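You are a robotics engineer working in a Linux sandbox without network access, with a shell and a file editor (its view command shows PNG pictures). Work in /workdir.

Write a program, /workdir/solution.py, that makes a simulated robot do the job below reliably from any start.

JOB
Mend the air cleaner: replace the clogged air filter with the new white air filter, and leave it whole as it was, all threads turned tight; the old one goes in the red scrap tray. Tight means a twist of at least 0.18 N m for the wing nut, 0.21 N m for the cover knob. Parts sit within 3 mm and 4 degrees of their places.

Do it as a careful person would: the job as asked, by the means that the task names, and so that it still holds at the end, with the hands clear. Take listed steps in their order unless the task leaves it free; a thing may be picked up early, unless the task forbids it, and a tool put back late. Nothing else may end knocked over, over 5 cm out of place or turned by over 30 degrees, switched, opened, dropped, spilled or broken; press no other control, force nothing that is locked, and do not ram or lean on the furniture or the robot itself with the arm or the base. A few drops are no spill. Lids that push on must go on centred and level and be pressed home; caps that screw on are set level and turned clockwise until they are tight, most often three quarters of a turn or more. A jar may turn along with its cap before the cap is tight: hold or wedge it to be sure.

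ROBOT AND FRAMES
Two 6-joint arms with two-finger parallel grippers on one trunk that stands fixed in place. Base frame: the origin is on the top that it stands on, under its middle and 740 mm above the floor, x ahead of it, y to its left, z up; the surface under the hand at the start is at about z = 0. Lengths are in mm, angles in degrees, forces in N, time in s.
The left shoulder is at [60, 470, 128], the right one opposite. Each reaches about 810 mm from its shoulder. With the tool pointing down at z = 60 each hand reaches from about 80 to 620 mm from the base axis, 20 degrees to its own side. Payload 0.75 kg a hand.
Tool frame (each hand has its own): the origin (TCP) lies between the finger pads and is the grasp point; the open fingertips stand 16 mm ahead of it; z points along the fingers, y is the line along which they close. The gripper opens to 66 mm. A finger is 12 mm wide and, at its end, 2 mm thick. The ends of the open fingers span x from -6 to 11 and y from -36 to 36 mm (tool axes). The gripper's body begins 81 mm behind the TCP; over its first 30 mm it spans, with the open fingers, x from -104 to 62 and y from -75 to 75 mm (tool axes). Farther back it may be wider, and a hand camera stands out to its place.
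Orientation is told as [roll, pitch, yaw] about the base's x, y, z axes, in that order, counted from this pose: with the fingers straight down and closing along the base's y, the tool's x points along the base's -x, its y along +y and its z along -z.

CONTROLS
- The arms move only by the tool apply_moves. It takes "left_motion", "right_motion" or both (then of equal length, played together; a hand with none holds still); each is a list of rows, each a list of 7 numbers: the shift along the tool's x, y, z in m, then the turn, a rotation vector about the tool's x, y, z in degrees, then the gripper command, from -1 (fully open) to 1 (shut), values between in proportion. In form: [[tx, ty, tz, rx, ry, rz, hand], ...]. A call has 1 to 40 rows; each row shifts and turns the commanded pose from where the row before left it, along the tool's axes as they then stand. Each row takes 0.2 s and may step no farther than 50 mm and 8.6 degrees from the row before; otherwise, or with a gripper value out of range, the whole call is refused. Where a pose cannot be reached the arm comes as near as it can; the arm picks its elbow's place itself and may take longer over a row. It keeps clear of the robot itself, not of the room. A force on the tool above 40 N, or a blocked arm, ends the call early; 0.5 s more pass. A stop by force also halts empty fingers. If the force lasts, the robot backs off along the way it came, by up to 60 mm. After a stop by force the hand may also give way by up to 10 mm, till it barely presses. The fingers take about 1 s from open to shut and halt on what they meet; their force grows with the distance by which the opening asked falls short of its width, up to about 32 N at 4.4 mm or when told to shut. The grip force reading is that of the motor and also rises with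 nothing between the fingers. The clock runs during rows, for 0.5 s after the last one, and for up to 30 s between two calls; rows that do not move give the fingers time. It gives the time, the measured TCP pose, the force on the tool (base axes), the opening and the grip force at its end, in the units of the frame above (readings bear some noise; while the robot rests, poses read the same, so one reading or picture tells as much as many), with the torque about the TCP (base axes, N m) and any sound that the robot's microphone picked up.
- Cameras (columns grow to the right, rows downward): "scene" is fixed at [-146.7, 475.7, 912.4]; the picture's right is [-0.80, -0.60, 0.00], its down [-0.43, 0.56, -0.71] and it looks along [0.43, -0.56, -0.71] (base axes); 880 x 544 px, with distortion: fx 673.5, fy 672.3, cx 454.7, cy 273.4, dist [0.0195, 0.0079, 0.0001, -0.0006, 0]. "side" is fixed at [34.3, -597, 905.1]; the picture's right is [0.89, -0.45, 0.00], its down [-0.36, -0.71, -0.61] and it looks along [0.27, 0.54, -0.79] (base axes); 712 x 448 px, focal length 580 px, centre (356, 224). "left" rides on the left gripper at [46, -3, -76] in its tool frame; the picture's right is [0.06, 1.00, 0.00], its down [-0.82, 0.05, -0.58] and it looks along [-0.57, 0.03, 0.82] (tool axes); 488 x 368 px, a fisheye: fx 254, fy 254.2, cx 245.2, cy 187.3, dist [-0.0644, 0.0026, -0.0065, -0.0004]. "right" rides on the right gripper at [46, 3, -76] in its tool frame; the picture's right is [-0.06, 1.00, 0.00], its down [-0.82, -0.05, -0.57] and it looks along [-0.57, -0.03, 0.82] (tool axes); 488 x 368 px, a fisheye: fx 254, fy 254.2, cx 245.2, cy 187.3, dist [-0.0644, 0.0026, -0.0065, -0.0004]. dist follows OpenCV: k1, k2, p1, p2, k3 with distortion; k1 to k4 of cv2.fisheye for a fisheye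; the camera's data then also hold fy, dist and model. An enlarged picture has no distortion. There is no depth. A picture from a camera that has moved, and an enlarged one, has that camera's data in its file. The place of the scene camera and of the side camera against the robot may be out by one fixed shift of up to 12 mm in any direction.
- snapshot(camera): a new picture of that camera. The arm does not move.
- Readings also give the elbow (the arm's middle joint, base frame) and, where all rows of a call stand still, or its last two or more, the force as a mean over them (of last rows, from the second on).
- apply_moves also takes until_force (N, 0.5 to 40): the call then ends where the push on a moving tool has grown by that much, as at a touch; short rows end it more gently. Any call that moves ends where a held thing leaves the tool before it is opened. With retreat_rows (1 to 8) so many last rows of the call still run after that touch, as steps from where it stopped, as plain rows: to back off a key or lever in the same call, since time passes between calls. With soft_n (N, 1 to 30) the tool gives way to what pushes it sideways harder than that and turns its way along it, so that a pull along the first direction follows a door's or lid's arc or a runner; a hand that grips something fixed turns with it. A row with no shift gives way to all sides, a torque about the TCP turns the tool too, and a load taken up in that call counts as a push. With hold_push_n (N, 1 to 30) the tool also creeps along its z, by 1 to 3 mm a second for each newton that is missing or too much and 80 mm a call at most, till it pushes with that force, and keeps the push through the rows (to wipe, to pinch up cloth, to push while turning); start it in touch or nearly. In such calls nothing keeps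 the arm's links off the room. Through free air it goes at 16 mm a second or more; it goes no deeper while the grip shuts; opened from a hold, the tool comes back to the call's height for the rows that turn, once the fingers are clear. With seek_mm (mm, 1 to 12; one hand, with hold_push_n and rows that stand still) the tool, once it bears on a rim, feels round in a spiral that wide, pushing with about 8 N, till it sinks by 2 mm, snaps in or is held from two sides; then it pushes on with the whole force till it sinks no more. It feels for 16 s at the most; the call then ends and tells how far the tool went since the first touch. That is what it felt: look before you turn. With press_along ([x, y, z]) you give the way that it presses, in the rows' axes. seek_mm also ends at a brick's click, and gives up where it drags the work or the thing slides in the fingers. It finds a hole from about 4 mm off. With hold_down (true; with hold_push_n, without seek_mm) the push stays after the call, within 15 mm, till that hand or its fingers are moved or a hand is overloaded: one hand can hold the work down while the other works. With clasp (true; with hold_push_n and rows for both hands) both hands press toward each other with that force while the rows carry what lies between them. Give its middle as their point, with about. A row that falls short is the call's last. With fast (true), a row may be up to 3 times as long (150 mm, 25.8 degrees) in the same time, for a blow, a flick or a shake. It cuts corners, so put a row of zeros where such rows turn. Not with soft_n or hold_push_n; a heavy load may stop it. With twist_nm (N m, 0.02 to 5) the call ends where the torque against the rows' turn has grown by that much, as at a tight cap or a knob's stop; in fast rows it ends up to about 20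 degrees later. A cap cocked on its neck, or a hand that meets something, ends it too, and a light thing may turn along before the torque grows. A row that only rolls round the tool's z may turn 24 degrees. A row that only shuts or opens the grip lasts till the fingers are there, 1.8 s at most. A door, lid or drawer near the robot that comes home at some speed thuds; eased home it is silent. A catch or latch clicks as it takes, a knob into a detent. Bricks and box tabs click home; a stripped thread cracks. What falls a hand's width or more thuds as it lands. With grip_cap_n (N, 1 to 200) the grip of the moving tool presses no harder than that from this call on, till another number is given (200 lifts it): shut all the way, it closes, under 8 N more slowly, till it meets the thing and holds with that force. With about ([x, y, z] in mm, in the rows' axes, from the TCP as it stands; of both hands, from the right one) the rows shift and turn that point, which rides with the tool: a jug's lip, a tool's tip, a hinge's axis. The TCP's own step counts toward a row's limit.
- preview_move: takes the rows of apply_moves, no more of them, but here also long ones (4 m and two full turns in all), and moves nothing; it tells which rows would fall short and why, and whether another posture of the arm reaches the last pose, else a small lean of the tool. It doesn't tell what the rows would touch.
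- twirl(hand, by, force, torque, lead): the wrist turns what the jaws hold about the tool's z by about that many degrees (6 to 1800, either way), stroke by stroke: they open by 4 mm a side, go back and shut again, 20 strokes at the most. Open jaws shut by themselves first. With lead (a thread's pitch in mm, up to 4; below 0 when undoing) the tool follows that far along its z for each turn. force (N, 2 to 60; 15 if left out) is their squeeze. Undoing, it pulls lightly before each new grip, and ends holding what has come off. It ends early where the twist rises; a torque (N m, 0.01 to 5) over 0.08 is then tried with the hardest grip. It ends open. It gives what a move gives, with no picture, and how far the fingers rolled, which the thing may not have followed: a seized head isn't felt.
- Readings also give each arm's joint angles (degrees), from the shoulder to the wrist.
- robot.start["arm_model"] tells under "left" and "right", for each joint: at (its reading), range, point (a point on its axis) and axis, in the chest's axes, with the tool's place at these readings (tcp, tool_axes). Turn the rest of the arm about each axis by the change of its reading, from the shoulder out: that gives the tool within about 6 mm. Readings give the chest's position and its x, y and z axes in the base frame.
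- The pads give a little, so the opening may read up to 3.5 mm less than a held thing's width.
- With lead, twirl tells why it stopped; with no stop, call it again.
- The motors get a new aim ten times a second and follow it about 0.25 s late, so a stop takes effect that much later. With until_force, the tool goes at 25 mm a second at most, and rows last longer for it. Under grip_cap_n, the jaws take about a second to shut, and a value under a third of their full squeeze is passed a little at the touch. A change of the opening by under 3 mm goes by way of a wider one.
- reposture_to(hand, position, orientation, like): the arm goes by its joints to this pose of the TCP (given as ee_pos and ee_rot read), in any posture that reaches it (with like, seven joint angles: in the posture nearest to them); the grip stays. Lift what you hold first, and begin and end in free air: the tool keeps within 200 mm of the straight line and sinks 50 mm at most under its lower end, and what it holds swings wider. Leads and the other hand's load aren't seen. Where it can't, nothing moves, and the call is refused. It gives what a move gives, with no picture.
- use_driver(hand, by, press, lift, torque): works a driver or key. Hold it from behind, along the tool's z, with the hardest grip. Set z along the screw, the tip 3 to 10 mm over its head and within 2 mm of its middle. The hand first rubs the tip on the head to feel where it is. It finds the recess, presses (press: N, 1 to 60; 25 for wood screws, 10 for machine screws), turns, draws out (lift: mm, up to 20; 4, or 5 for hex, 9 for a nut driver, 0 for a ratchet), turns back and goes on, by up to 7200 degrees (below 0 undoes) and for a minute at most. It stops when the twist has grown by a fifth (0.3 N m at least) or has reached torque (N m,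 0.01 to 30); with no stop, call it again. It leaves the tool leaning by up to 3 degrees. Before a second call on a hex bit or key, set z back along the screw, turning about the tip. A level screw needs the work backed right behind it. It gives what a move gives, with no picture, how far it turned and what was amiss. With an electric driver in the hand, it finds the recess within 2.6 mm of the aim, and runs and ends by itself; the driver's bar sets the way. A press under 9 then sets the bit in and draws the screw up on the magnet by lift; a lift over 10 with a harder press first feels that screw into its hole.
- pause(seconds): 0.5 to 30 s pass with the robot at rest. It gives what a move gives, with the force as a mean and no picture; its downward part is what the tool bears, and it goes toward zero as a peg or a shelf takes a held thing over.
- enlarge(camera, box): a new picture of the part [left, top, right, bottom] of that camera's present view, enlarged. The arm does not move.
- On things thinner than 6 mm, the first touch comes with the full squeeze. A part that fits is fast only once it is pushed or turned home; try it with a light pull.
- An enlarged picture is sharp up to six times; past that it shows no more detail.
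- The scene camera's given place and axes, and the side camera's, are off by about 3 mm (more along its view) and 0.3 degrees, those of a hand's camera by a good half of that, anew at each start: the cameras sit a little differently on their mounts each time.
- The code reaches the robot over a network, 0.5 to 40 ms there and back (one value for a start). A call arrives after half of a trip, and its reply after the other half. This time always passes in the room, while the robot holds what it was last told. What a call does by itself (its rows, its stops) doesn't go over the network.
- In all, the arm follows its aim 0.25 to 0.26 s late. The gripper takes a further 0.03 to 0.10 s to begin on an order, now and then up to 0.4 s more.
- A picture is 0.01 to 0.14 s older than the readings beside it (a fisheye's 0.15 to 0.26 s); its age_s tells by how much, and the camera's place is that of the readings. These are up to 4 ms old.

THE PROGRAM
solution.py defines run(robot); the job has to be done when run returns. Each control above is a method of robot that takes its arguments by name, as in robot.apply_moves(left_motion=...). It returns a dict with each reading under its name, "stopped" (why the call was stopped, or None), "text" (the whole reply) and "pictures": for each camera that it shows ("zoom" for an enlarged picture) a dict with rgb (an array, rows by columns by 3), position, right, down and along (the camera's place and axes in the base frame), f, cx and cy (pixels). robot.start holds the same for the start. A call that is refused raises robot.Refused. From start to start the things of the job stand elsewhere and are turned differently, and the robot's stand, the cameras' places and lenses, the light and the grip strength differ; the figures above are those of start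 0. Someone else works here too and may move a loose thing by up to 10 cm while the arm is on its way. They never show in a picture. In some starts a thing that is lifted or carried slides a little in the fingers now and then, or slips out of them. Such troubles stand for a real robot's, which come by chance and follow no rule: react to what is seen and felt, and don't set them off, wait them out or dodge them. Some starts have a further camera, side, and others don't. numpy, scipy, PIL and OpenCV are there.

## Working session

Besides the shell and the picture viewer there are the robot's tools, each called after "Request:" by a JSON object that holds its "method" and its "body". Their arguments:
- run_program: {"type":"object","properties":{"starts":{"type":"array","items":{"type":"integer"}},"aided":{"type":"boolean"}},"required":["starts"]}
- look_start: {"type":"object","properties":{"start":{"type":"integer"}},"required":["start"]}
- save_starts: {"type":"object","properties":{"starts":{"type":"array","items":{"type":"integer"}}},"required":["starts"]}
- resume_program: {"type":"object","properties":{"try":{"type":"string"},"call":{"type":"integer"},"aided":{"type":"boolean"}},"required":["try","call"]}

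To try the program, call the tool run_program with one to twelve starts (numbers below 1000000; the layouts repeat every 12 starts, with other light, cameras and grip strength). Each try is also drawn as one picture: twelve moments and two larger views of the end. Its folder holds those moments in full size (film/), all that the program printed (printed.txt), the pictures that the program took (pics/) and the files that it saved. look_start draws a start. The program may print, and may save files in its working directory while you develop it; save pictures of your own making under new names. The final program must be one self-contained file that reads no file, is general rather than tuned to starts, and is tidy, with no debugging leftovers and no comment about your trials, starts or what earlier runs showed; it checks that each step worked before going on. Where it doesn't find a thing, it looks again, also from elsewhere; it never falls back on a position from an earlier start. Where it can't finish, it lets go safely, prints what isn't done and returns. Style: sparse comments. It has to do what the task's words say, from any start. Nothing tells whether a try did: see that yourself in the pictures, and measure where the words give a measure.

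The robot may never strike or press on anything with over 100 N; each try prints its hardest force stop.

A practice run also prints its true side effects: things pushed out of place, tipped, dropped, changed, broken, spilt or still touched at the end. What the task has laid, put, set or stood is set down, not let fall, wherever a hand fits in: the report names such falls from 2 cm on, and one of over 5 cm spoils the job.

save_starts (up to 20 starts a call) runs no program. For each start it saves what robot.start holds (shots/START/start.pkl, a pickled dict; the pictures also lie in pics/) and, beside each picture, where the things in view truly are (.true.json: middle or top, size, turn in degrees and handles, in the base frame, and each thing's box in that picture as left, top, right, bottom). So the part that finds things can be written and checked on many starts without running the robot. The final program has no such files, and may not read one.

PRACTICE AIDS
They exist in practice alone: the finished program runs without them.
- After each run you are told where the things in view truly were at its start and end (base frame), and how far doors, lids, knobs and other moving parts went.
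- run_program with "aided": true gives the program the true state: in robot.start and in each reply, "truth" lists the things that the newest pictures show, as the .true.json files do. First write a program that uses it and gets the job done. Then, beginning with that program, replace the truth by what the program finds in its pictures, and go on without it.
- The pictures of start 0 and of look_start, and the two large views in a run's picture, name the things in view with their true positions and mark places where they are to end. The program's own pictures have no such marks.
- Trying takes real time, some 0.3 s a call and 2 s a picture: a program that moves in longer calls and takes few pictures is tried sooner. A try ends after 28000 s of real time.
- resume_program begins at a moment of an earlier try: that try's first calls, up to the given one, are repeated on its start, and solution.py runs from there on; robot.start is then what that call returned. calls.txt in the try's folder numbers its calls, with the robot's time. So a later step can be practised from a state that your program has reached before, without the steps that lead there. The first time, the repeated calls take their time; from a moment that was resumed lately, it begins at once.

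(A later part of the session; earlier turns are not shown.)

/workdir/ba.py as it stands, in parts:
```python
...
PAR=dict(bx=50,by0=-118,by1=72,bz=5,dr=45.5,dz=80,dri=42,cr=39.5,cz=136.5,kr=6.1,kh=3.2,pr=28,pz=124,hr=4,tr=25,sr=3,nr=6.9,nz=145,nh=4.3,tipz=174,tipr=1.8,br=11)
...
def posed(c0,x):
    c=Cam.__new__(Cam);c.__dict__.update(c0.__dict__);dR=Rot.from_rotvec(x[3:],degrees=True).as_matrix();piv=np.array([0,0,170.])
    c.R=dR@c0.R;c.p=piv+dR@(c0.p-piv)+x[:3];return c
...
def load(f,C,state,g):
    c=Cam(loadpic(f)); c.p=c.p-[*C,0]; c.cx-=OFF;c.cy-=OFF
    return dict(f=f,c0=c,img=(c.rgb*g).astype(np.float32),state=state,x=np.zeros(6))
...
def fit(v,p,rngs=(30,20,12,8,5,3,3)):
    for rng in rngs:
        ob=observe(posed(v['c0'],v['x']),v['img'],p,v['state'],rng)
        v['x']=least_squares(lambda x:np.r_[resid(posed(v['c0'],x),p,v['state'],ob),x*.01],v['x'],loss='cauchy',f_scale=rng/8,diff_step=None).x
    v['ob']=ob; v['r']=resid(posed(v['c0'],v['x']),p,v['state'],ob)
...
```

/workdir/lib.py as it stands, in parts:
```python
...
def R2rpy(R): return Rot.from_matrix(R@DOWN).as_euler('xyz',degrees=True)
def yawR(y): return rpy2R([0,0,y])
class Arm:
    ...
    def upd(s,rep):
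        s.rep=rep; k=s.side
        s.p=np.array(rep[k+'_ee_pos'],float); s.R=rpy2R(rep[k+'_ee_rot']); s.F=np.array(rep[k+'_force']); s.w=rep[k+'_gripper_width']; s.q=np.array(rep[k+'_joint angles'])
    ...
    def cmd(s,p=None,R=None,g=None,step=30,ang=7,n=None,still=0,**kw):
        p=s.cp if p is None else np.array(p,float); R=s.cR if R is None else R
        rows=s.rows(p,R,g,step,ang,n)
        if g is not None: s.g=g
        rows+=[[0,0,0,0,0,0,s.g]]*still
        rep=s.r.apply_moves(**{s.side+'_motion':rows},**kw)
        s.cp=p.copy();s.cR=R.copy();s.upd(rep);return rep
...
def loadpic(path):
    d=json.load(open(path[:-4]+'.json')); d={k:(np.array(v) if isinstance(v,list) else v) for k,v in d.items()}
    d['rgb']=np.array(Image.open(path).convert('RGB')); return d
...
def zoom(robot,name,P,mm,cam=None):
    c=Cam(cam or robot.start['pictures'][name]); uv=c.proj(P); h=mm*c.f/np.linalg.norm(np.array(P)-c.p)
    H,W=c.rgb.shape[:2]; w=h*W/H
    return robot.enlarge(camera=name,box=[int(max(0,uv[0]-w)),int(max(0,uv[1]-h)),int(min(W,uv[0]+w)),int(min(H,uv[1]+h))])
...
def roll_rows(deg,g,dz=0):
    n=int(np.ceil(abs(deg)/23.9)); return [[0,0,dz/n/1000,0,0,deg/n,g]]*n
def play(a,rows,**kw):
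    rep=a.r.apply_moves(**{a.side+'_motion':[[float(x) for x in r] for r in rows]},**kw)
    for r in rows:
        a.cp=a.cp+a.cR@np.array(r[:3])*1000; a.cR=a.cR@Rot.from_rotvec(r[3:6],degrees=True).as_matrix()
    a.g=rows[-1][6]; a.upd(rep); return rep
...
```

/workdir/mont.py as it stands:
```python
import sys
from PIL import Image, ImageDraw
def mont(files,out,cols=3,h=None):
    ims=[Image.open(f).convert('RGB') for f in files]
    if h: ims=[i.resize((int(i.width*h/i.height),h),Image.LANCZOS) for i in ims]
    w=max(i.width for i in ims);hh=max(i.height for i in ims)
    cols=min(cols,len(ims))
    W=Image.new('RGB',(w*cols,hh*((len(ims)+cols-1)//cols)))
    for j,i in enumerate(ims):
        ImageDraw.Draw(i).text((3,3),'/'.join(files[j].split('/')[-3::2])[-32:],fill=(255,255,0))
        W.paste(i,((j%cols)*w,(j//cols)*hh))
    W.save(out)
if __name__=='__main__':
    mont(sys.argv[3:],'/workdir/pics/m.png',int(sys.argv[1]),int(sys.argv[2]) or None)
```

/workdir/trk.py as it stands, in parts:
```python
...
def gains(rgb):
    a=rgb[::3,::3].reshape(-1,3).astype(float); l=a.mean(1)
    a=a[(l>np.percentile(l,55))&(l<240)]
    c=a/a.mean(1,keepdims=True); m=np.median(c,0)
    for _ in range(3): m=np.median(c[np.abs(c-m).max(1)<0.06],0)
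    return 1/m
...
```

```bash
cd /workdir; cat > an1.py <<'E'
from ba import *
import ba
p=dict(PAR);p.update(bx=50,by0=-120,by1=70,bz=6,dr=45,dz=78,cz=137,cr=39.55,kr=6.25)
for st in (1,2,3,6,8,11):
    D=pickle.load(open(f'runs/009_start{st}/D.pkl','rb')); side=D[0]['side'];g=gains(loadpic(f'shots/{st}/pics/000_{side}.png')['rgb'])
    print('start',st,side,g)
    for d in D:
        c=Cam(d['pic']);c.p=c.p-d['C'];c.cx-=.5;c.cy-=.5
        v=dict(c0=c,img=(c.rgb*g).astype(np.float32),state='knob',x=np.zeros(6));fit(v,p,(40,30,20,12,8,5,3,3))
        t=posed(c,v['x']);dR=t.R@c.R.T; tcp=t.p+dR@(d['p']-d['C']-c.p)+d['C']
        az=np.arctan2(d['p'][1]-(470 if side=='left' else -470),d['p'][0]-60);A=Rot.from_rotvec([0,0,az]).as_matrix()
        d.update(camR=t.R,camp=t.p+d['C'],c0R=c.R,c0p=c.p+d['C'],ok=(np.abs(v['r'])<.5).mean(),n=len(v['r']));d.pop('pic')
        print(f"{d['tag']:6s}",A.T@(tcp-d['p']),A.T@v['x'][3:],len(v['r']),round(d['ok'],2),'q7',d['q'][6],'lag',A.T@(d['cp']-d['p']))
    pickle.dump(D,open(f'runs/009_start{st}/E.pkl','wb'))
E
python3 an1.py
```

```text
start 1 right [0.95 0.99 1.07]
first  [-4.43  1.07  2.87] [ 1.55  0.1  -3.82] 216 0.86 q7 -89.4 lag [2.35 0.09 4.8 ]
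low    [-3.59  0.97  8.75] [ 1.61  0.09 -2.41] 219 0.88 q7 -89.5 lag [ 0.05  0.22 -0.8 ]
tilt   [-4.09  1.91  0.1 ] [ 0.38  0.03 -1.89] 194 0.95 q7 -91.9 lag [0.72 1.22 4.  ]
tilt   [-3.94  0.48  1.72] [ 2.84 -0.05 -2.58] 219 0.9 q7 -87.5 lag [-0.1  -0.02  3.8 ]
tilt   [-3.53  0.76  2.26] [ 0.77 -0.69 -2.12] 219 0.92 q7 -89.5 lag [1.21 0.52 4.1 ]
tilt   [-3.92  1.14  2.67] [ 1.74  0.48 -2.54] 208 0.91 q7 -89.9 lag [-1.82  0.25  9.3 ]
again  [-3.07  1.07 -2.11] [ 1.62 -1.15 -2.31] 218 0.86 q7 -89.9 lag [1.16 0.3  5.1 ]
off    [-1.1   2.05  2.18] [ 1.27 -0.28 -1.02] 166 0.97 q7 0.0 lag [-2.1   0.31  5.6 ]
off    [-6.99 -0.62  2.34] [ 1.25  0.17 -1.28] 142 0.96 q7 70.1 lag [1.96 1.35 6.4 ]
off    [-4.62  2.46  2.43] [ 1.64 -0.3  -3.42] 145 0.94 q7 -69.0 lag [ 2.37 -2.15  3.7 ]
off    [ 0.26 -1.27  7.26] [ 1.19  0.29 -1.62] 69 1.0 q7 0.1 lag [-0.47  2.09  1.3 ]
start 2 right [0.98 1.   1.02]
first  [ 0.89 -9.54  0.18] [-4.03  0.77 -4.98] 223 0.98 q7 -89.2 lag [ 3.76 -0.56  6.3 ]
low    [ 2.01 -9.6   8.77] [-3.9   0.96 -2.71] 226 0.96 q7 -89.2 lag [-0.74 -0.9   0.3 ]
tilt   [ 2.24 -8.3  -3.95] [-5.68  1.24 -2.37] 203 0.99 q7 -92.6 lag [1.87 0.33 7.2 ]
tilt   [ 2.54 -9.15 -0.65] [-2.21  0.68 -2.98] 227 0.95 q7 -86.7 lag [ 1.07 -0.26  6.2 ]
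tilt   [ 3.29 -9.33 -0.38] [-5.14 -0.03 -2.23] 236 0.99 q7 -89.2 lag [ 1.98 -0.29  6.9 ]
tilt   [ 2.24 -9.36 -0.81] [-3.75  3.14 -2.66] 212 0.97 q7 -89.6 lag [-1.24 -0.83  8.6 ]
again  [ 3.45 -9.51 -9.37] [-3.83 -0.98 -2.61] 224 0.98 q7 -89.5 lag [ 2.94 -0.64  6.6 ]
off    [ 5.53 -9.59  0.44] [-4.13  0.87 -0.79] 150 0.98 q7 0.2 lag [-0.85  0.62  3.8 ]
off    [ -1.22 -15.09   0.53] [-3.8   0.91 -0.46] 153 0.91 q7 74.3 lag [4.4  1.92 7.  ]
off    [-1.3  -1.85  0.77] [-4.86  0.04 -4.8 ] 98 0.99 q7 -73.6 lag [4.12 1.1  5.3 ]
off    [  7.4  -17.11   8.72] [-3.82  0.56  0.36] 63 0.98 q7 -0.1 lag [-0.6   2.99  0.2 ]
start 3 left [0.97 0.99 1.05]
first  [ 7.48 -6.79  0.84] [ 0.83 -1.71 -5.18] 210 0.97 q7 89.7 lag [1.99 0.69 1.  ]
low    [ 8.07 -7.57 11.42] [ 0.82 -1.98 -4.08] 197 0.98 q7 89.9 lag [-1.  -0.8  0.7]
tilt   [ 8.17 -4.67 -0.71] [-0.34 -1.42 -3.72] 192 0.97 q7 91.2 lag [ 0.93 -0.41  5.5 ]
tilt   [ 8.11 -7.41  0.33] [ 2.12 -1.98 -4.28] 211 0.96 q7 88.5 lag [ 0.72 -1.8   4.  ]
tilt   [ 8.59 -6.83 -0.35] [-0.29 -2.49 -3.79] 200 0.97 q7 89.8 lag [1.55 0.07 1.4 ]
tilt   [ 8.79 -6.78  2.9 ] [ 1.06 -1.64 -4.07] 196 0.97 q7 90.0 lag [-2.17 -0.54  9.2 ]
again  [ 8.78 -6.89 -4.74] [ 0.83 -3.17 -4.05] 208 0.97 q7 90.0 lag [ 0.91 -0.51  1.8 ]
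off    [ 6.13 -7.99  2.03] [ 0.59 -1.87 -2.47] 180 0.97 q7 0.2 lag [-1.3  -0.39  4.3 ]
off    [-0.88 -7.39  0.41] [ 0.25 -1.75 -3.17] 154 0.91 q7 -67.0 lag [ 2.63 -0.37  1.9 ]
off    [ 7.14 -4.35  1.38] [ 0.57 -1.95 -5.27] 148 0.93 q7 67.1 lag [ 2.15 -0.56  3.7 ]
off    [  3.55 -12.6    6.89] [ 0.32 -1.86 -2.93] 57 1.0 q7 0.3 lag [-2.63 -1.78  1.9 ]
start 6 left [0.96 0.97 1.08]
first  [-9.43  6.71  1.63] [-0.96  2.24  4.78] 206 0.97 q7 0.3 lag [ 1.   -0.45  1.  ]
yaw    [-1.63  8.83  0.75] [-0.82  2.3   8.1 ] 221 0.99 q7 -119.5 lag [-0.48 -0.33  0.7 ]
yaw    [-1.89  3.92  0.5 ] [-0.98  2.13  1.19] 208 0.97 q7 119.7 lag [-1.27 -0.64  2.6 ]
yaw    [-5.48  6.71  0.96] [-0.86  2.16  7.78] 219 0.97 q7 0.4 lag [-0.85 -1.16  2.9 ]
low    [-5.32  7.36  6.75] [-0.86  2.27  5.03] 194 0.94 q7 0.1 lag [-1.76 -0.75 11.2 ]
tilt   [-5.79  9.76 -5.19] [-2.03  2.12  5.39] 185 0.98 q7 1.1 lag [-0.67 -0.03 10.6 ]
tilt   [-5.62  7.14  0.18] [0.4  2.59 4.82] 204 0.95 q7 -1.0 lag [-0.55 -1.95  8.6 ]
tilt   [-4.95  7.5   0.98] [-1.15  1.74  4.84] 212 0.94 q7 -0.2 lag [ 0.67 -0.96  0.8 ]
tilt   [-5.96  6.87  0.6 ] [-1.31  3.45  4.99] 184 0.98 q7 -0.3 lag [-1.86 -1.47 11.  ]
again  [-4.75  6.97 -3.28] [-1.01  1.26  4.77] 208 0.96 q7 -0.1 lag [ 1.09 -1.48  1.1 ]
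off    [-1.75  5.52  2.25] [-0.9   2.23  5.3 ] 160 0.98 q7 0.2 lag [-3.55  0.18  6.  ]
off    [-4.99  7.14  2.63] [-1.26  2.26  5.94] 145 0.97 q7 -65.9 lag [1.92 0.33 0.3 ]
off    [-25.26  24.2   10.65] [-4.61  4.86 -5.55] 75 0.47 q7 65.7 lag [ 1.28 -0.47  1.8 ]
off    [ -5.96 -27.86  41.8 ] [ 9.62 10.6  12.24] 22 1.0 q7 0.3 lag [-2.01 -1.67  1.4 ]
start 8 right [0.97 0.99 1.04]
first  [5.41 9.36 3.9 ] [ 1.04 -1.75 -4.71] 234 0.81 q7 -89.2 lag [3.1 0.4 3.6]
low    [ 6.6   9.19 13.72] [ 1.06 -2.11 -2.87] 235 0.84 q7 -89.5 lag [-0.9  0.3 -1.9]
tilt   [7.46 8.04 1.27] [-0.5  -1.96 -2.93] 222 0.83 q7 -93.3 lag [1.2 0.  5.1]
tilt   [7.19 9.68 2.87] [ 3.08 -2.   -2.74] 220 0.86 q7 -85.9 lag [1.4 0.  3.2]
tilt   [7.01 9.24 2.82] [-0.02 -2.88 -2.33] 231 0.83 q7 -89.5 lag [1.8 0.6 3.1]
tilt   [6.99 9.42 4.58] [ 1.14 -0.82 -2.76] 232 0.83 q7 -89.7 lag [-1.5  0.8  3.1]
again  [ 7.92  9.47 -3.33] [ 1.13 -3.73 -2.66] 235 0.84 q7 -89.5 lag [2.5  1.11 3.9 ]
off    [6.51 9.69 3.07] [ 0.92 -2.32 -0.42] 186 0.97 q7 0.0 lag [-1.51  1.09  1.5 ]
off    [3.42 6.87 3.75] [ 1.19 -2.47 -0.75] 122 0.94 q7 79.8 lag [4.3  1.65 5.7 ]
off    [-0.15 11.07  4.  ] [ 0.87 -2.46 -4.51] 147 0.93 q7 -79.2 lag [ 3.64 -0.4   3.5 ]
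off    [2.26 8.33 4.76] [ 1.16 -1.78 -2.83] 100 0.98 q7 -16.3 lag [-22.14  13.33 -17.4 ]
start 11 right [0.96 1.   1.05]
first  [-4.11  3.26  2.21] [ 2.11 -1.4  -2.78] 220 1.0 q7 0.3 lag [ 2.9   0.25 -0.4 ]
yaw    [-0.95  3.27  0.77] [ 1.89 -1.12  1.06] 233 0.97 q7 119.4 lag [ 1.48 -0.25 -1.2 ]
yaw    [-0.08  5.27  0.55] [ 2.33 -0.97 -7.23] 229 0.89 q7 -119.5 lag [ 1.12 -0.21 -1.4 ]
yaw    [0.82 3.37 1.05] [ 2.05 -1.43  1.21] 214 0.98 q7 -0.2 lag [ 0.94 -0.08 -1.4 ]
low    [ 1.17  3.41 10.02] [ 2.09 -1.45 -2.85] 188 0.94 q7 0.0 lag [-0.09  0.4  -0.3 ]
tilt   [ 0.92  5.41 -2.13] [ 0.66 -1.13 -2.5 ] 177 0.95 q7 -1.8 lag [0.75 0.95 3.1 ]
tilt   [ 0.6   3.6  -0.35] [ 3.4  -1.38 -2.96] 187 0.95 q7 1.8 lag [ 0.27 -0.31  2.  ]
tilt   [1.18 3.44 0.19] [ 1.31 -2.24 -2.82] 195 0.96 q7 0.3 lag [ 1.52  0.11 -1.  ]
tilt   [1.51 3.41 2.08] [ 2.32 -1.14 -2.91] 163 0.98 q7 0.2 lag [-1.61  0.07  6.2 ]
again  [ 0.12  3.49 -0.99] [ 2.1  -1.9  -2.77] 217 0.97 q7 0.1 lag [ 1.61  0.15 -0.3 ]
off    [7.12 3.99 2.21] [ 2.19 -1.7  -2.97] 179 0.97 q7 0.1 lag [-3.25  0.46  0.9 ]
off    [-1.78  0.76  2.19] [ 2.17 -1.35 -1.81] 149 0.96 q7 68.4 lag [2.72 0.21 1.1 ]
off    [-1.05  6.64 -0.44] [ 2.43 -1.12 -4.07] 167 0.98 q7 -67.8 lag [ 2.42 -0.72 -0.6 ]
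off    [-31.46 -81.36   3.32] [ 27.09 -11.38  13.75] 83 0.63 q7 0.2 lag [-3.45  0.46 -1.2 ]
```

```bash
cd /workdir; cat > solution.py <<'E'
import sys,time; sys.path.insert(0,'/workdir')
from lib import *
def run(robot):
    T={t['name']:t for t in robot.start['truth']}; C=np.array(T['air cleaner cover']['centre'])*[1,1,0]; U=np.array([0,0,1.])
    side='right' if C[1]<0 else 'left'; S=np.array([60,-470 if side=='right' else 470,0])
    a=Arm(robot,side); az=np.degrees(np.arctan2(*(C-S)[1::-1])); D=[]; t0=time.time()
    def look(tag):
        p0=a.p.copy(); a.upd(robot.pause(seconds=0.7))
        r=robot.enlarge(camera=side,box=[120,0,370,250]); D.append(dict(tag=tag,pic=r['pictures']['zoom'],p=a.p,R=a.R,q=a.q,w=a.w,C=C,side=side,cp=a.cp,cR=a.cR,creep=a.p-p0))
    u=(C-S)/np.linalg.norm(C-S); v=np.cross(U,u)
    y0=az
    a.cmd(C-u*60+U*250,yawR(az)); a.cmd(C+U*235,yawR(y0)); look('first')
    if abs(C[1]+130)<1:
        for n in('scene','side'): robot.snapshot(camera=n)
    for d in (-120,120,0):
        play(a,roll_rows(((R2rpy(a.cR)[2]-az+180)%360-180)-d,-1)); look('yaw')
    a.cmd(C+U*205); look('low')
    for t in ([5,0],[-5,0],[0,5],[0,-5]):
        a.cmd(C+U*215,Rot.from_rotvec(t[0]*u+t[1]*v,degrees=True).as_matrix()@yawR(y0)); look('tilt')
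    a.cmd(C+U*235,yawR(y0)); look('again')
    for o in (-u*110,-u*90+v*110,-u*90-v*110):
        a.cmd(C+o+U*(220 if np.linalg.norm(o)<200 else 90),yawR(np.degrees(np.arctan2(-o[1],-o[0])))); look('off')
    a.cmd(C+U*235,yawR(y0)); look('again')
    pickle.dump(D,open('D.pkl','wb'))
E
sed -i 's/009_start/010_start/g; s/(1,2,3,6,8,11)/(2,3,6,8)/; s/,.lag.,A.T@(d\[.cp.\]-d\[.p.\]))/,"creep",d["creep"])/' an1.py
```

```text
(no output)
```

Request:
{"method": "run_program", "body": {"starts": [2,3,6,8], "aided": true}}

```text
start 2: the program ran to its end; ended at 42 s after 45 calls; force stops 0; side effects: none; picture: runs/010_start2/film.png
truly, at the start (base frame, mm): white air filter middle [200.0, -84.0, 25.0], turned 0.0 degrees; air cleaner cover middle [10.0, -130.0, 116.0], turned -90.0 degrees; cover knob middle [10.0, -130.0, 170.0], turned -90.0 degrees; red scrap tray top [30.0, 250.0, 4.0], turned -90.0 degrees; leaflet middle [380.0, 286.0, 133.0], turned -80.0 degrees; beige paver middle [270.0, -380.0, 12.0], turned -82.0 degrees
truly, at the end (base frame, mm): white air filter middle [200.0, -84.0, 25.0], turned 0.0 degrees; air cleaner cover middle [10.0, -130.0, 116.0], turned -90.0 degrees; cover knob middle [10.0, -130.0, 170.0], turned -90.0 degrees; red scrap tray top [30.0, 250.0, 4.0], turned -90.0 degrees; leaflet middle [380.0, 286.0, 133.0], turned -80.0 degrees; beige paver middle [270.0, -380.0, 12.0], turned -82.0 degrees; red scrap tray middle [30.0, 250.0, 18.0], turned -90.0 degrees

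start 3: the program ran to its end; ended at 41 s after 43 calls; force stops 0; side effects: none; picture: runs/010_start3/film.png
truly, at the start (base frame, mm): white air filter middle [309.0, 57.0, 25.0], turned 31.0 degrees; air cleaner cover middle [160.0, 20.0, 116.0], turned -90.0 degrees; cover knob middle [160.0, 20.0, 170.0], turned -90.0 degrees; red scrap tray top [231.0, 233.0, 4.0], turned -127.0 degrees; red scrap tray middle [231.0, 233.0, 18.0], turned -127.0 degrees; beige paver middle [420.0, -230.0, 12.0], turned -82.0 degrees; leaflet middle [537.0, 439.0, 133.0], turned -79.0 degrees
truly, at the end (base frame, mm): white air filter middle [309.0, 57.0, 25.0], turned 31.0 degrees; air cleaner cover middle [160.0, 20.0, 116.0], turned -90.0 degrees; cover knob middle [160.0, 20.0, 170.0], turned -90.0 degrees; red scrap tray top [231.0, 233.0, 4.0], turned -127.0 degrees; red scrap tray middle [231.0, 233.0, 18.0], turned -127.0 degrees; beige paver middle [420.0, -230.0, 12.0], turned -82.0 degrees

start 6: the program ran to its end; ended at 41 s after 43 calls; force stops 0; side effects: none; picture: runs/010_start6/film.png
truly, at the start (base frame, mm): white air filter middle [365.0, 59.0, 25.0], turned -73.0 degrees; air cleaner cover middle [260.0, 20.0, 116.0], turned -90.0 degrees; cover knob middle [260.0, 20.0, 170.0], turned -90.0 degrees; red scrap tray top [280.0, 400.0, 4.0], turned -90.0 degrees; red scrap tray middle [280.0, 400.0, 18.0], turned -90.0 degrees; leaflet middle [535.0, 420.0, 133.0], turned -84.0 degrees
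truly, at the end (base frame, mm): white air filter middle [365.0, 59.0, 25.0], turned -73.0 degrees; air cleaner cover middle [260.0, 20.0, 116.0], turned -90.0 degrees; cover knob middle [260.0, 20.0, 170.0], turned -90.0 degrees; red scrap tray top [280.0, 400.0, 4.0], turned -90.0 degrees; beige paver middle [520.0, -230.0, 12.0], turned -82.0 degrees; red scrap tray middle [280.0, 400.0, 18.0], turned -90.0 degrees

start 8: the program ran to its end; ended at 42 s after 43 calls; force stops 0; side effects: none; picture: runs/010_start8/film.png
truly, at the start (base frame, mm): white air filter middle [106.0, -30.0, 25.0], turned -89.0 degrees; air cleaner cover middle [60.0, -180.0, 116.0], turned -90.0 degrees; cover knob middle [60.0, -180.0, 170.0], turned -90.0 degrees; red scrap tray top [80.0, 200.0, 4.0], turned -90.0 degrees; beige paver middle [320.0, -430.0, 12.0], turned -82.0 degrees; leaflet middle [325.0, 172.0, 133.0], turned -97.0 degrees
truly, at the end (base frame, mm): white air filter middle [106.0, -30.0, 25.0], turned -89.0 degrees; air cleaner cover middle [60.0, -180.0, 116.0], turned -90.0 degrees; cover knob middle [60.0, -180.0, 170.0], turned -90.0 degrees; red scrap tray top [80.0, 200.0, 4.0], turned -90.0 degrees; leaflet middle [325.0, 172.0, 133.0], turned -97.0 degrees; beige paver middle [320.0, -430.0, 12.0], turned -82.0 degrees; red scrap tray middle [80.0, 200.0, 18.0], turned -90.0 degrees
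```

```bash
cd /workdir; python3 an1.py; python3 mont.py 2 0 $(ls runs/010_start2/pics/*s[ci]*.png | tail -2)
```

```text
start 2 right [0.98 1.   1.02]
first  [ 2.53 -7.53 -0.82] [-4.19  0.77 -2.87] 225 0.97 q7 0.6 creep [-0.2  0.9  0.4]
yaw    [ 4.6  -7.9  -1.05] [-4.27  1.06 -2.89] 238 0.99 q7 119.8 creep [ 0.   0.  -0.1]
yaw    [ 3.16 -9.56 -0.87] [-3.94  1.   -2.85] 233 1.0 q7 -119.6 creep [0. 0. 0.]
yaw    [ 2.58 -7.67 -0.64] [-4.16  0.79 -2.87] 223 0.98 q7 0.3 creep [ 0.   0.  -0.1]
low    [ 2.21 -7.52 -0.91] [-4.12  0.75 -2.51] 187 0.94 q7 0.3 creep [-0.3  0.1 -1.1]
tilt   [ 1.48 -7.56 -2.14] [-4.15  1.32 -2.54] 218 0.97 q7 -2.8 creep [-0.8 -0.1  0.5]
tilt   [ 3.25 -7.43 -0.02] [-4.21  0.22 -2.58] 181 0.97 q7 3.1 creep [0.4 0.2 0.2]
tilt   [ 2.59 -7.7  -0.7 ] [-4.51  0.8  -2.61] 195 0.95 q7 0.4 creep [-0.4  0.   0.5]
tilt   [ 2.18 -7.59 -1.29] [-3.84  0.74 -2.51] 173 0.96 q7 0.5 creep [ 0.   0.1 -0.4]
again  [ 2.52 -7.4  -0.78] [-4.18  0.77 -2.87] 223 0.98 q7 0.5 creep [-0.1  0.4  1.3]
off    [ 1.48 -9.79  0.47] [-4.2   0.64 -2.79] 153 0.97 q7 0.8 creep [ 0.2 -0.9 -0.9]
off    [  1.56 -10.59   0.16] [-3.92  0.75 -2.55] 155 0.92 q7 74.2 creep [-0.6  0.1  0.2]
off    [ 12.42 -27.49  28.93] [-3.47  4.56 -1.17] 120 0.78 q7 -73.3 creep [0.1 0.1 0.2]
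again  [ 2.59 -7.7  -0.76] [-4.17  0.77 -2.87] 223 0.98 q7 -0.1 creep [-0.1  0.4  0.3]
start 3 left [0.97 0.99 1.05]
first  [ 4.62 -8.04  0.46] [ 0.49 -1.84 -4.01] 224 0.99 q7 0.2 creep [ 0.2 -0.5  0.5]
yaw    [ 4.35 -3.53  0.57] [ 0.58 -1.54 -4.05] 220 0.91 q7 -119.9 creep [ 0.1  0.1 -0.2]
yaw    [ 8.44 -5.63  1.14] [ 0.84 -1.69 -3.99] 230 0.98 q7 119.8 creep [ 0.   0.1 -0.5]
yaw    [ 4.62 -7.97  0.67] [ 0.51 -1.84 -4.02] 226 0.97 q7 0.2 creep [0.2 0.  0. ]
low    [ 4.58 -7.94  0.42] [ 0.49 -1.8  -4.08] 202 0.97 q7 0.2 creep [-0.1 -0.1 -1. ]
tilt   [ 4.59 -8.2   0.27] [ 0.42 -1.5  -4.18] 211 0.97 q7 1.7 creep [0.7 0.1 1. ]
tilt   [ 4.54 -7.86  0.33] [ 0.51 -2.13 -3.93] 211 0.95 q7 -1.4 creep [-0.4 -0.2  0.4]
tilt   [ 4.6  -7.96  0.12] [ 0.18 -1.83 -4.  ] 225 0.96 q7 0.1 creep [ 0.3 -0.2  0.2]
tilt   [ 4.72 -7.94  0.96] [ 0.79 -1.85 -4.09] 202 0.99 q7 0.1 creep [-0.1  0.1 -0.6]
again  [ 4.62 -8.09  0.58] [ 0.52 -1.84 -4.02] 226 0.98 q7 0.1 creep [ 0.  -0.3  0.7]
off    [ 3.2  -8.01  0.96] [ 0.55 -1.95 -4.07] 171 0.98 q7 0.0 creep [-0.2  0.5 -0.7]
off    [ 1.01 -2.77  0.82] [ 0.29 -1.65 -4.1 ] 154 0.9 q7 -67.2 creep [ 0.2 -0.4  0.2]
off    [ 8.54 -7.8   1.88] [ 0.52 -1.95 -4.22] 149 0.93 q7 67.2 creep [ 0.1 -0.3  0.1]
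again  [ 4.7  -7.94  0.84] [ 0.5  -1.83 -4.02] 224 0.97 q7 0.2 creep [ 0.1 -0.1  0.2]
start 6 left [0.96 0.97 1.08]
first  [-5.37  6.74  0.57] [-0.96  2.21  4.73] 216 0.97 q7 0.2 creep [ 0.3 -0.6  0.6]
yaw    [-1.61  8.91  0.51] [-0.89  2.29  4.71] 218 0.99 q7 -119.9 creep [0. 0. 0.]
yaw    [-1.91  4.36  0.59] [-0.82  2.2   4.75] 207 0.97 q7 119.6 creep [ 0.  -0.1  0. ]
yaw    [-5.3   7.04  0.86] [-0.92  2.22  4.74] 218 0.96 q7 0.3 creep [-0.3  0.  -0.8]
low    [-5.96  7.21  0.33] [-0.89  2.25  5.04] 186 0.95 q7 0.1 creep [-0.2  0.5  0.2]
tilt   [-5.78  7.05  0.15] [-0.81  1.91  5.04] 197 0.94 q7 1.1 creep [0.3 0.1 1.3]
tilt   [-5.68  7.48  0.89] [-1.01  2.55  4.75] 207 0.96 q7 -0.8 creep [-0.4 -0.2  0.3]
tilt   [-5.13  7.13  1.39] [-0.55  2.27  4.77] 209 0.95 q7 0.2 creep [0.5 0.2 0. ]
tilt   [-6.34  7.08 -0.22] [-1.27  2.23  5.03] 179 0.98 q7 0.1 creep [-0.5  0.2 -0.3]
again  [-5.38  6.84  0.77] [-0.94  2.21  4.72] 212 0.96 q7 0.2 creep [ 0.1 -0.1  0.8]
off    [-7.82  5.48  1.15] [-0.88  2.23  5.32] 155 0.99 q7 0.2 creep [-0.6  1.3 -0.7]
off    [-3.39  9.14  2.35] [-1.37  2.23  5.11] 145 0.97 q7 -65.9 creep [ 0.1 -0.2  0.1]
off    [-24.6   23.85  10.96] [-4.56  4.92 -5.28] 76 0.46 q7 66.0 creep [-0.1 -0.2  0.1]
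again  [-5.39  6.65  0.57] [-0.96  2.23  4.72] 219 0.96 q7 0.3 creep [ 0.2 -0.9 -0.3]
start 8 right [0.97 0.99 1.04]
first  [4.72 8.76 3.59] [ 0.89 -2.2  -2.66] 198 0.96 q7 0.4 creep [0.1 1.2 0.3]
yaw    [ 4.99 11.78  3.97] [ 0.73 -1.99 -2.65] 227 0.96 q7 119.7 creep [0.  0.1 0.2]
yaw    [7.59 9.96 4.2 ] [ 1.07 -1.87 -2.66] 242 0.88 q7 -119.6 creep [0.  0.1 0.1]
yaw    [4.49 8.78 3.76] [ 0.95 -2.21 -2.66] 187 0.97 q7 0.0 creep [0. 0. 0.]
low    [4.53 8.59 3.44] [ 0.98 -2.18 -2.69] 179 0.94 q7 0.1 creep [ 0.1  0.  -0.8]
tilt   [4.69 7.85 3.83] [ 0.79 -2.03 -2.93] 184 0.9 q7 -3.8 creep [0.8 0.3 1. ]
tilt   [4.25 8.9  3.28] [ 1.07 -2.35 -2.53] 174 0.94 q7 3.9 creep [ 0.4 -0.2  0.3]
tilt   [4.77 8.63 3.1 ] [ 0.73 -2.16 -2.7 ] 193 0.93 q7 0.3 creep [-0.3  0.1  0.2]
tilt   [3.8  8.74 4.13] [ 1.13 -2.24 -2.63] 160 0.93 q7 0.3 creep [ 0.1  0.1 -0.5]
again  [4.52 8.66 3.65] [ 0.94 -2.22 -2.66] 188 0.97 q7 0.4 creep [-0.1 -0.1  0.4]
off    [3.07 9.45 3.32] [ 0.95 -2.48 -2.71] 186 0.98 q7 0.4 creep [-0.2 -0.7 -0.1]
off    [ 7.07 10.42  4.36] [ 1.25 -2.32 -2.64] 121 0.94 q7 79.8 creep [-1.   0.5  0. ]
off    [2.2  7.37 4.21] [ 0.86 -2.5  -2.8 ] 144 0.94 q7 -78.9 creep [0.3 0.4 0.4]
again  [4.79 8.74 3.72] [ 0.93 -2.21 -2.64] 192 0.97 q7 0.2 creep [-0.1  0.3  0.2]
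```

View /workdir/pics/m.png

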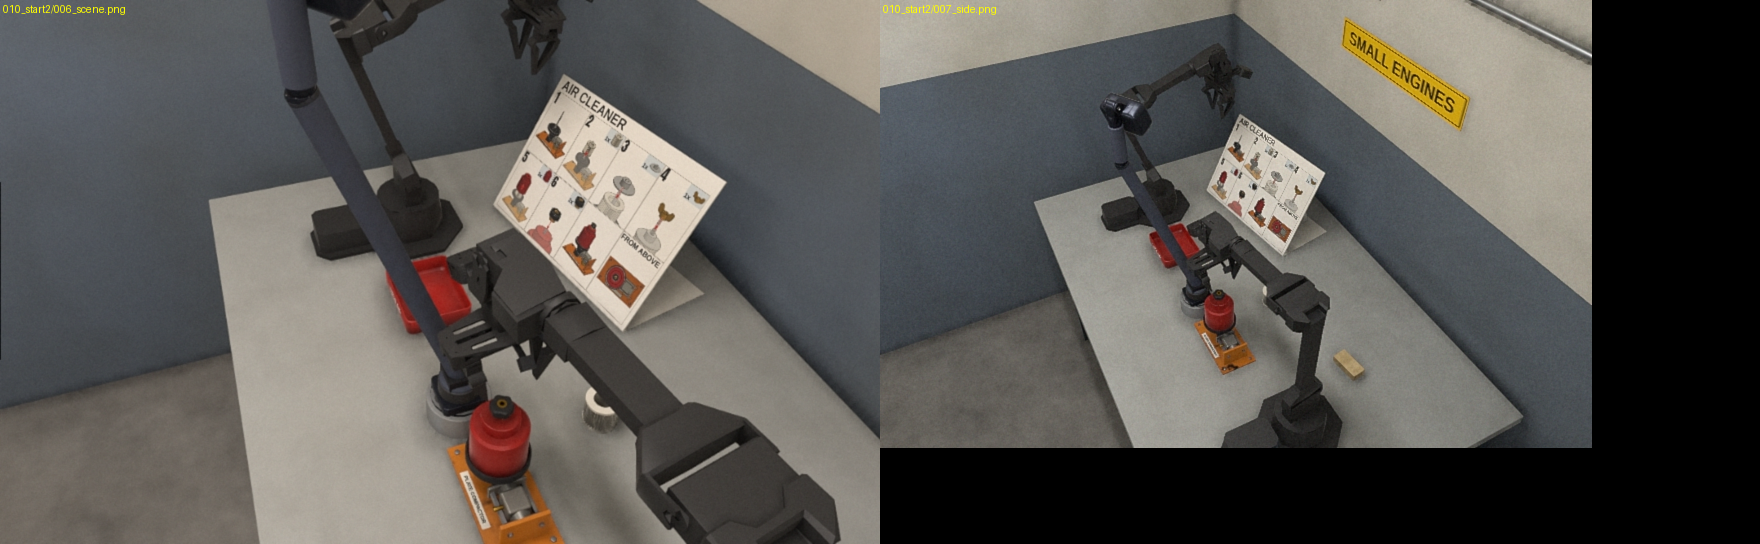

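```bash
mkdir -p /workdir/src; cd /workdir; cat > src/a_geom.py <<'E'
"""Replace the filter of the air cleaner.

The hand cameras are matched against models of the cleaner and its parts. That tells where a hand truly is and
how a part sits in it, so each part can be brought onto the stud although the arm readings are off.
Lengths are in mm, angles in degrees, poses are 4 x 4 matrices.
"""
from collections import namedtuple
from dataclasses import dataclass, field

import cv2
import numpy as np
from scipy.ndimage import gaussian_filter1d
from scipy.spatial.transform import Rotation

UP = np.array([0.0, 0.0, 1.0])
DOWN = np.diag([-1.0, 1.0, -1.0])


class Failure(Exception):
    """The job cannot go on."""


class Lost(Exception):
    """The held part has left the fingers."""


# ---------------------------------------------------------------- geometry

def norm(v):
    return np.linalg.norm(v, axis=-1)


def unit(v):
    return v / (norm(v)[..., None] + 1e-12)


def wrap(angle, period=360.0):
    return (angle + period / 2) % period - period / 2


def turn(vector):
    return Rotation.from_rotvec(vector, degrees=True).as_matrix()


def turn_vector(matrix):
    return Rotation.from_matrix(matrix).as_rotvec(degrees=True)


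def swing(a, b):
    """The shortest turn that takes direction a to direction b."""
    axis = np.cross(a, b)
    return turn(unit(axis) * np.degrees(np.arctan2(norm(axis), a @ b)))


def bearing(v):
    return np.degrees(np.arctan2(v[1], v[0]))


def pose(position=(0, 0, 0), rotation=np.eye(3)):
    out = np.eye(4)
    out[:3, :3], out[:3, 3] = rotation, position
    return out


def upright(position, yaw=0.0):
    return pose(position, turn(UP * yaw))


def shifted(frame, shift):
    return pose(frame[:3, 3] + shift, frame[:3, :3])


def inverse(frame):
    return pose(-frame[:3, :3].T @ frame[:3, 3], frame[:3, :3].T)


def carry(frame, points):
    return np.asarray(points, float) @ frame[:3, :3].T + frame[:3, 3]


def tilt_of(frame):
    return np.degrees(np.arccos(min(1.0, abs(frame[2, 2]))))


E
cat > src/c_vision.py <<'E'
# ---------------------------------------------------------------- vision

def white_balance(rgb):
    """Channel gains that make the bench grey."""
    pixels = rgb[::3, ::3].reshape(-1, 3) + 1.0
    level = pixels.mean(1)
    pixels = pixels[(level >= np.percentile(level, 55)) & (level <= np.percentile(level, 97))]
    chroma = pixels / pixels.mean(1, keepdims=True)
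    grey = np.median(chroma, 0)
    for _ in range(3):
        spread = np.abs(chroma - grey).max(1)
        grey = np.median(chroma[spread <= np.median(spread)], 0)
    return 1 / grey


def camera_pose(picture):
    u, _, v = np.linalg.svd(np.array([picture["right"], picture["down"], picture["along"]], float).T)
    return pose(picture["position"], u @ v)


class View:
    """A picture with its lens and the pose of its camera."""

    def __init__(self, picture, gains, frame):
        self.image = (picture["rgb"] * gains).astype(np.float32)
        self.frame = frame
        self.focal = np.array([picture["f"], picture.get("fy", picture["f"])])
        self.centre = np.array([picture["cx"], picture["cy"]]) - 0.5
        self.fisheye = picture.get("model") == "fisheye"
        self.dist = np.zeros(5)
        self.dist[:len(picture.get("dist", ()))] = picture.get("dist", ())
        self.size = np.array(self.image.shape[1::-1])

    def project(self, points):
        local = carry(inverse(self.frame), points)
        k = self.dist
        if self.fisheye:
            radius = norm(local[..., :2]) + 1e-9
            t = np.minimum(np.arctan2(radius, local[..., 2]), 1.3)
            flat = local[..., :2] * (t * np.polyval([k[3], k[2], k[1], k[0], 1], t * t) / radius)[..., None]
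        else:
            flat = local[..., :2] / np.maximum(local[..., 2:], 1.0)
            flat = flat * np.polyval([k[4], k[1], k[0], 1], np.minimum((flat ** 2).sum(-1), 1.0))[..., None]
        return np.clip(self.centre + self.focal * flat, -2e4, 2e4)

    def inside(self, pixels, margin=3):
        ok = ((pixels >= margin) & (pixels <= self.size - 1 - margin)).all(-1)
        return ok & (norm((pixels - self.centre) / self.focal) < 0.98) if self.fisheye else ok

    def pick(self, image, pixels):
        x, y = np.clip(np.rint(pixels), 0, self.size - 1).astype(int).T
        return image[y, x].T

    def sample(self, pixels, image=None):
        pixels = pixels.astype(np.float32)
        return cv2.remap(self.image if image is None else image, pixels[..., 0], pixels[..., 1], cv2.INTER_LINEAR,
                         borderMode=cv2.BORDER_REPLICATE)

    def mask(self, solids, margin=7):
        """The pixels covered by convex solids."""
        out = np.zeros(self.size[::-1], np.uint8)
        for points in solids:
            hull = cv2.convexHull(np.rint(self.project(points)).astype(np.int32))
            cv2.fillConvexPoly(out, hull, 1)
            cv2.polylines(out, [hull], True, 1, margin)
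        return out


def model_edges(view, shape, frame, hidden):
    """Visible edge samples of a shape: its own points, pixels, outward normals and colour of the inside."""
    found, hulls = [], []
    for level, piece in enumerate(shape.pieces):
        pixels = view.project(carry(frame, piece.points))
        order = cv2.convexHull(pixels.astype(np.float32), returnPoints=False)[:, 0]
        hulls.append(pixels[order])
        if piece.colour is None:
            continue
        order = np.r_[order, order[0]]
        sides = np.diff(pixels[order], axis=0)
        run = np.r_[0, np.cumsum(norm(sides))]
        at = np.arange(0, run[-1], max(4.0, run[-1] / 200))
        points = np.column_stack([np.interp(at, run, c) for c in piece.points[order].T])
        normals = unit(sides[np.searchsorted(run, at, "right") - 1])[:, ::-1] * [1, -1]
        found.append((level, points, normals, piece.colour, True))
    for ring in shape.rings:
        span = ring.radius * view.focal[0] / norm(carry(frame, UP * ring.z) - view.frame[:3, 3])
        points = revolve((ring.radius, ring.z), n=int(np.clip(2 * span, 12, 120)))
        pixels = view.project(carry(frame, points))
        normals = unit(np.roll(pixels, -1, 0) - np.roll(pixels, 1, 0))[:, ::-1] * [1, -1]
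        normals *= np.sign(((pixels - pixels.mean(0)) * normals).sum())
        found.append((ring.level, points, normals, ring.colour, False))
    out = []
    for level, points, normals, colour, is_outline in found:
        pixels = view.project(carry(frame, points))
        cover = np.zeros_like(hidden)
        for other, (piece, hull) in enumerate(zip(shape.pieces, hulls)):
            blends = is_outline and other < level and piece.colour is colour and colour is not ANY
            if other > level or blends:
                hull = np.rint(hull).astype(np.int32)
                cv2.fillConvexPoly(cover, hull, 1)
                cv2.polylines(cover, [hull], True, 1, 5)
        ok = view.inside(pixels, 5) & (view.pick(cover | hidden, pixels) == 0)
        out.append((points[ok], pixels[ok], normals[ok], np.tile(colour, (ok.sum(), 1))))
    return [np.concatenate(column) for column in zip(*out)]


def nearest_edges(view, pixels, normals, colours, reach):
    """Offset and strength of the best matching picture edge along each normal."""
    steps = np.arange(-reach - 3, reach + 3.01, 0.5)
    line = pixels[:, None] + steps[None, :, None] * normals[:, None]
    along = (normals[:, ::-1] * [1, -1])[:, None]
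    profile = sum(view.sample(line + k * along) for k in (-1.5, 0, 1.5)) / 3
    slope = 2 * gaussian_filter1d(profile, 1.6, axis=1, order=1)
    edge = np.where(colours.any(1)[:, None], -(slope * colours[:, None]).sum(2), norm(slope) / 1.7)
    peak = (edge >= np.roll(edge, 1, 1)) & (edge > np.roll(edge, -1, 1)) & (np.abs(steps) <= reach)
    score = np.where(peak, edge * (1 - 0.5 * (steps / reach) ** 2), -1)
    best, rows = np.clip(score.argmax(1), 1, len(steps) - 2), np.arange(len(pixels))
    a, b, c = (edge[rows, best + k] for k in (-1, 0, 1))
    return steps[best] + 0.25 * np.clip((a - c) / (a - 2 * b + c - 1e-9), -1, 1), np.where(score[rows, best] > 0, b, 0)


Match = namedtuple("Match", "frame quality count")


def fit(view, shape, guess, hidden=None, slack=(10, 10, 10, 4, 4, 6), reach=16):
    """The pose near guess at which the shape's edges lie on those of an enlarged picture.

    slack tells how far the guess may be off along and about the shape's axes, reach the same in pixels.
    quality is the share of the visible edges that were met.
    """
    hidden = np.zeros(view.size[::-1], np.uint8) if hidden is None else hidden
    pivot = UP * shape.height * 0.75
    stiffness = np.diag(0.7 / np.square(slack))
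    frame, total = guess, np.zeros(6)
    for span in [*np.geomspace(reach, 3, 2 + int(2 * np.log2(reach / 3))), 3]:
        points, pixels, normals, colours = model_edges(view, shape, frame, hidden)
        if len(points) < 15:
            return Match(guess, 0.0, 0)
        offset, strength = nearest_edges(view, pixels, normals, colours, span)
        pull = np.stack([((view.project(carry(frame, points + 0.1 * e)) - pixels) * normals).sum(1) * 10
                         for e in np.eye(3)], 1)
        jacobian = np.c_[pull, np.radians(np.cross(points - pivot, pull))]
        trust, miss = np.clip((strength - 1) / 4, 0, 1), offset
        for scale in np.geomspace(span / 2, span / 7, 6):
            weighted = jacobian.T * (trust / (1 + (miss / scale) ** 2) * (3 / span) ** 1.5)
            step = np.linalg.solve(weighted @ jacobian + stiffness, weighted @ offset - stiffness @ total)
            miss = offset - jacobian @ step
        total += step
        frame = frame @ pose(pivot + step[:3], turn(step[3:])) @ pose(-pivot)
    met = (np.abs(miss) < 1.0) & (strength > 1.5)
    return Match(frame, met.mean(), int(met.sum()))


E
cat > src/b_models.py <<'E'
# ---------------------------------------------------------------- models

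# Colour of a surface against its surroundings, as weights of red, green and blue.
ANY = np.zeros(3)
LIGHT = np.full(3, 1 / 3)
DARK = -LIGHT
RED = np.array([0.7, -0.7, 0.0])
ORANGE = np.array([0.7, 0.0, -0.7])
BRASS = np.array([0.3, 0.5, -0.8])

# A convex solid; later pieces hide earlier ones, and one without colour only hides.
Piece = namedtuple("Piece", "points colour")
# A circular edge on the piece of that level.
Ring = namedtuple("Ring", "level radius z colour")
Shape = namedtuple("Shape", "height pieces rings")


def revolve(*profile, n=60):
    angle = np.arange(n) * 2 * np.pi / n
    return np.vstack([np.c_[r * np.cos(angle), r * np.sin(angle), np.full(n, z)] for r, z in profile])


def block(xs, ys, zs):
    return np.array([(x, y, z) for x in xs for y in ys for z in zs], float)


def stack(base, *parts):
    """One shape made of a base and of (shape, pose) pairs that stand on it."""
    pieces, rings = list(base.pieces), list(base.rings)
    for shape, frame in parts:
        rings += [r._replace(level=r.level + len(pieces), z=r.z + frame[2, 3]) for r in shape.rings]
        pieces += [p._replace(points=carry(frame, p.points)) for p in shape.pieces]
    return Shape(base.height, pieces, rings)


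E
python3 - <<'E'
from lib import *
fs=['runs/008_start0/pics/190_zoom.png','runs/008_start0/pics/140_zoom.png','runs/004_start0/pics/005_zoom.png']
ims=[Image.open(f).resize((640,640),Image.LANCZOS).point(lambda v:min(255,int(255*(v/255)**.7))) for f in fs]
import glob
z=[f for f in sorted(glob.glob('runs/008_start0/pics/*zoom.png')) if Image.open(f).width>500];print(z)
W=Image.new('RGB',(1920,1182))
for j,i in enumerate(ims): W.paste(i,(j*640,0))
W.paste(Image.open(z[0]).crop((300,100,620,400)).resize((578,542),Image.LANCZOS),(0,640))
W.paste(Image.open('runs/007_start0/pics/070_zoom.png').crop((300,220,620,480)).resize((667,542),Image.LANCZOS).point(lambda v:min(255,int(255*(v/255)**.7))),(600,640))
W.paste(Image.open('runs/007_start0/pics/110_zoom.png').crop((200,80,440,300)).resize((591,542),Image.LANCZOS),(1300,640))
W.save('pics/m.png')
E
```

```text
['runs/008_start0/pics/170_zoom.png']
```

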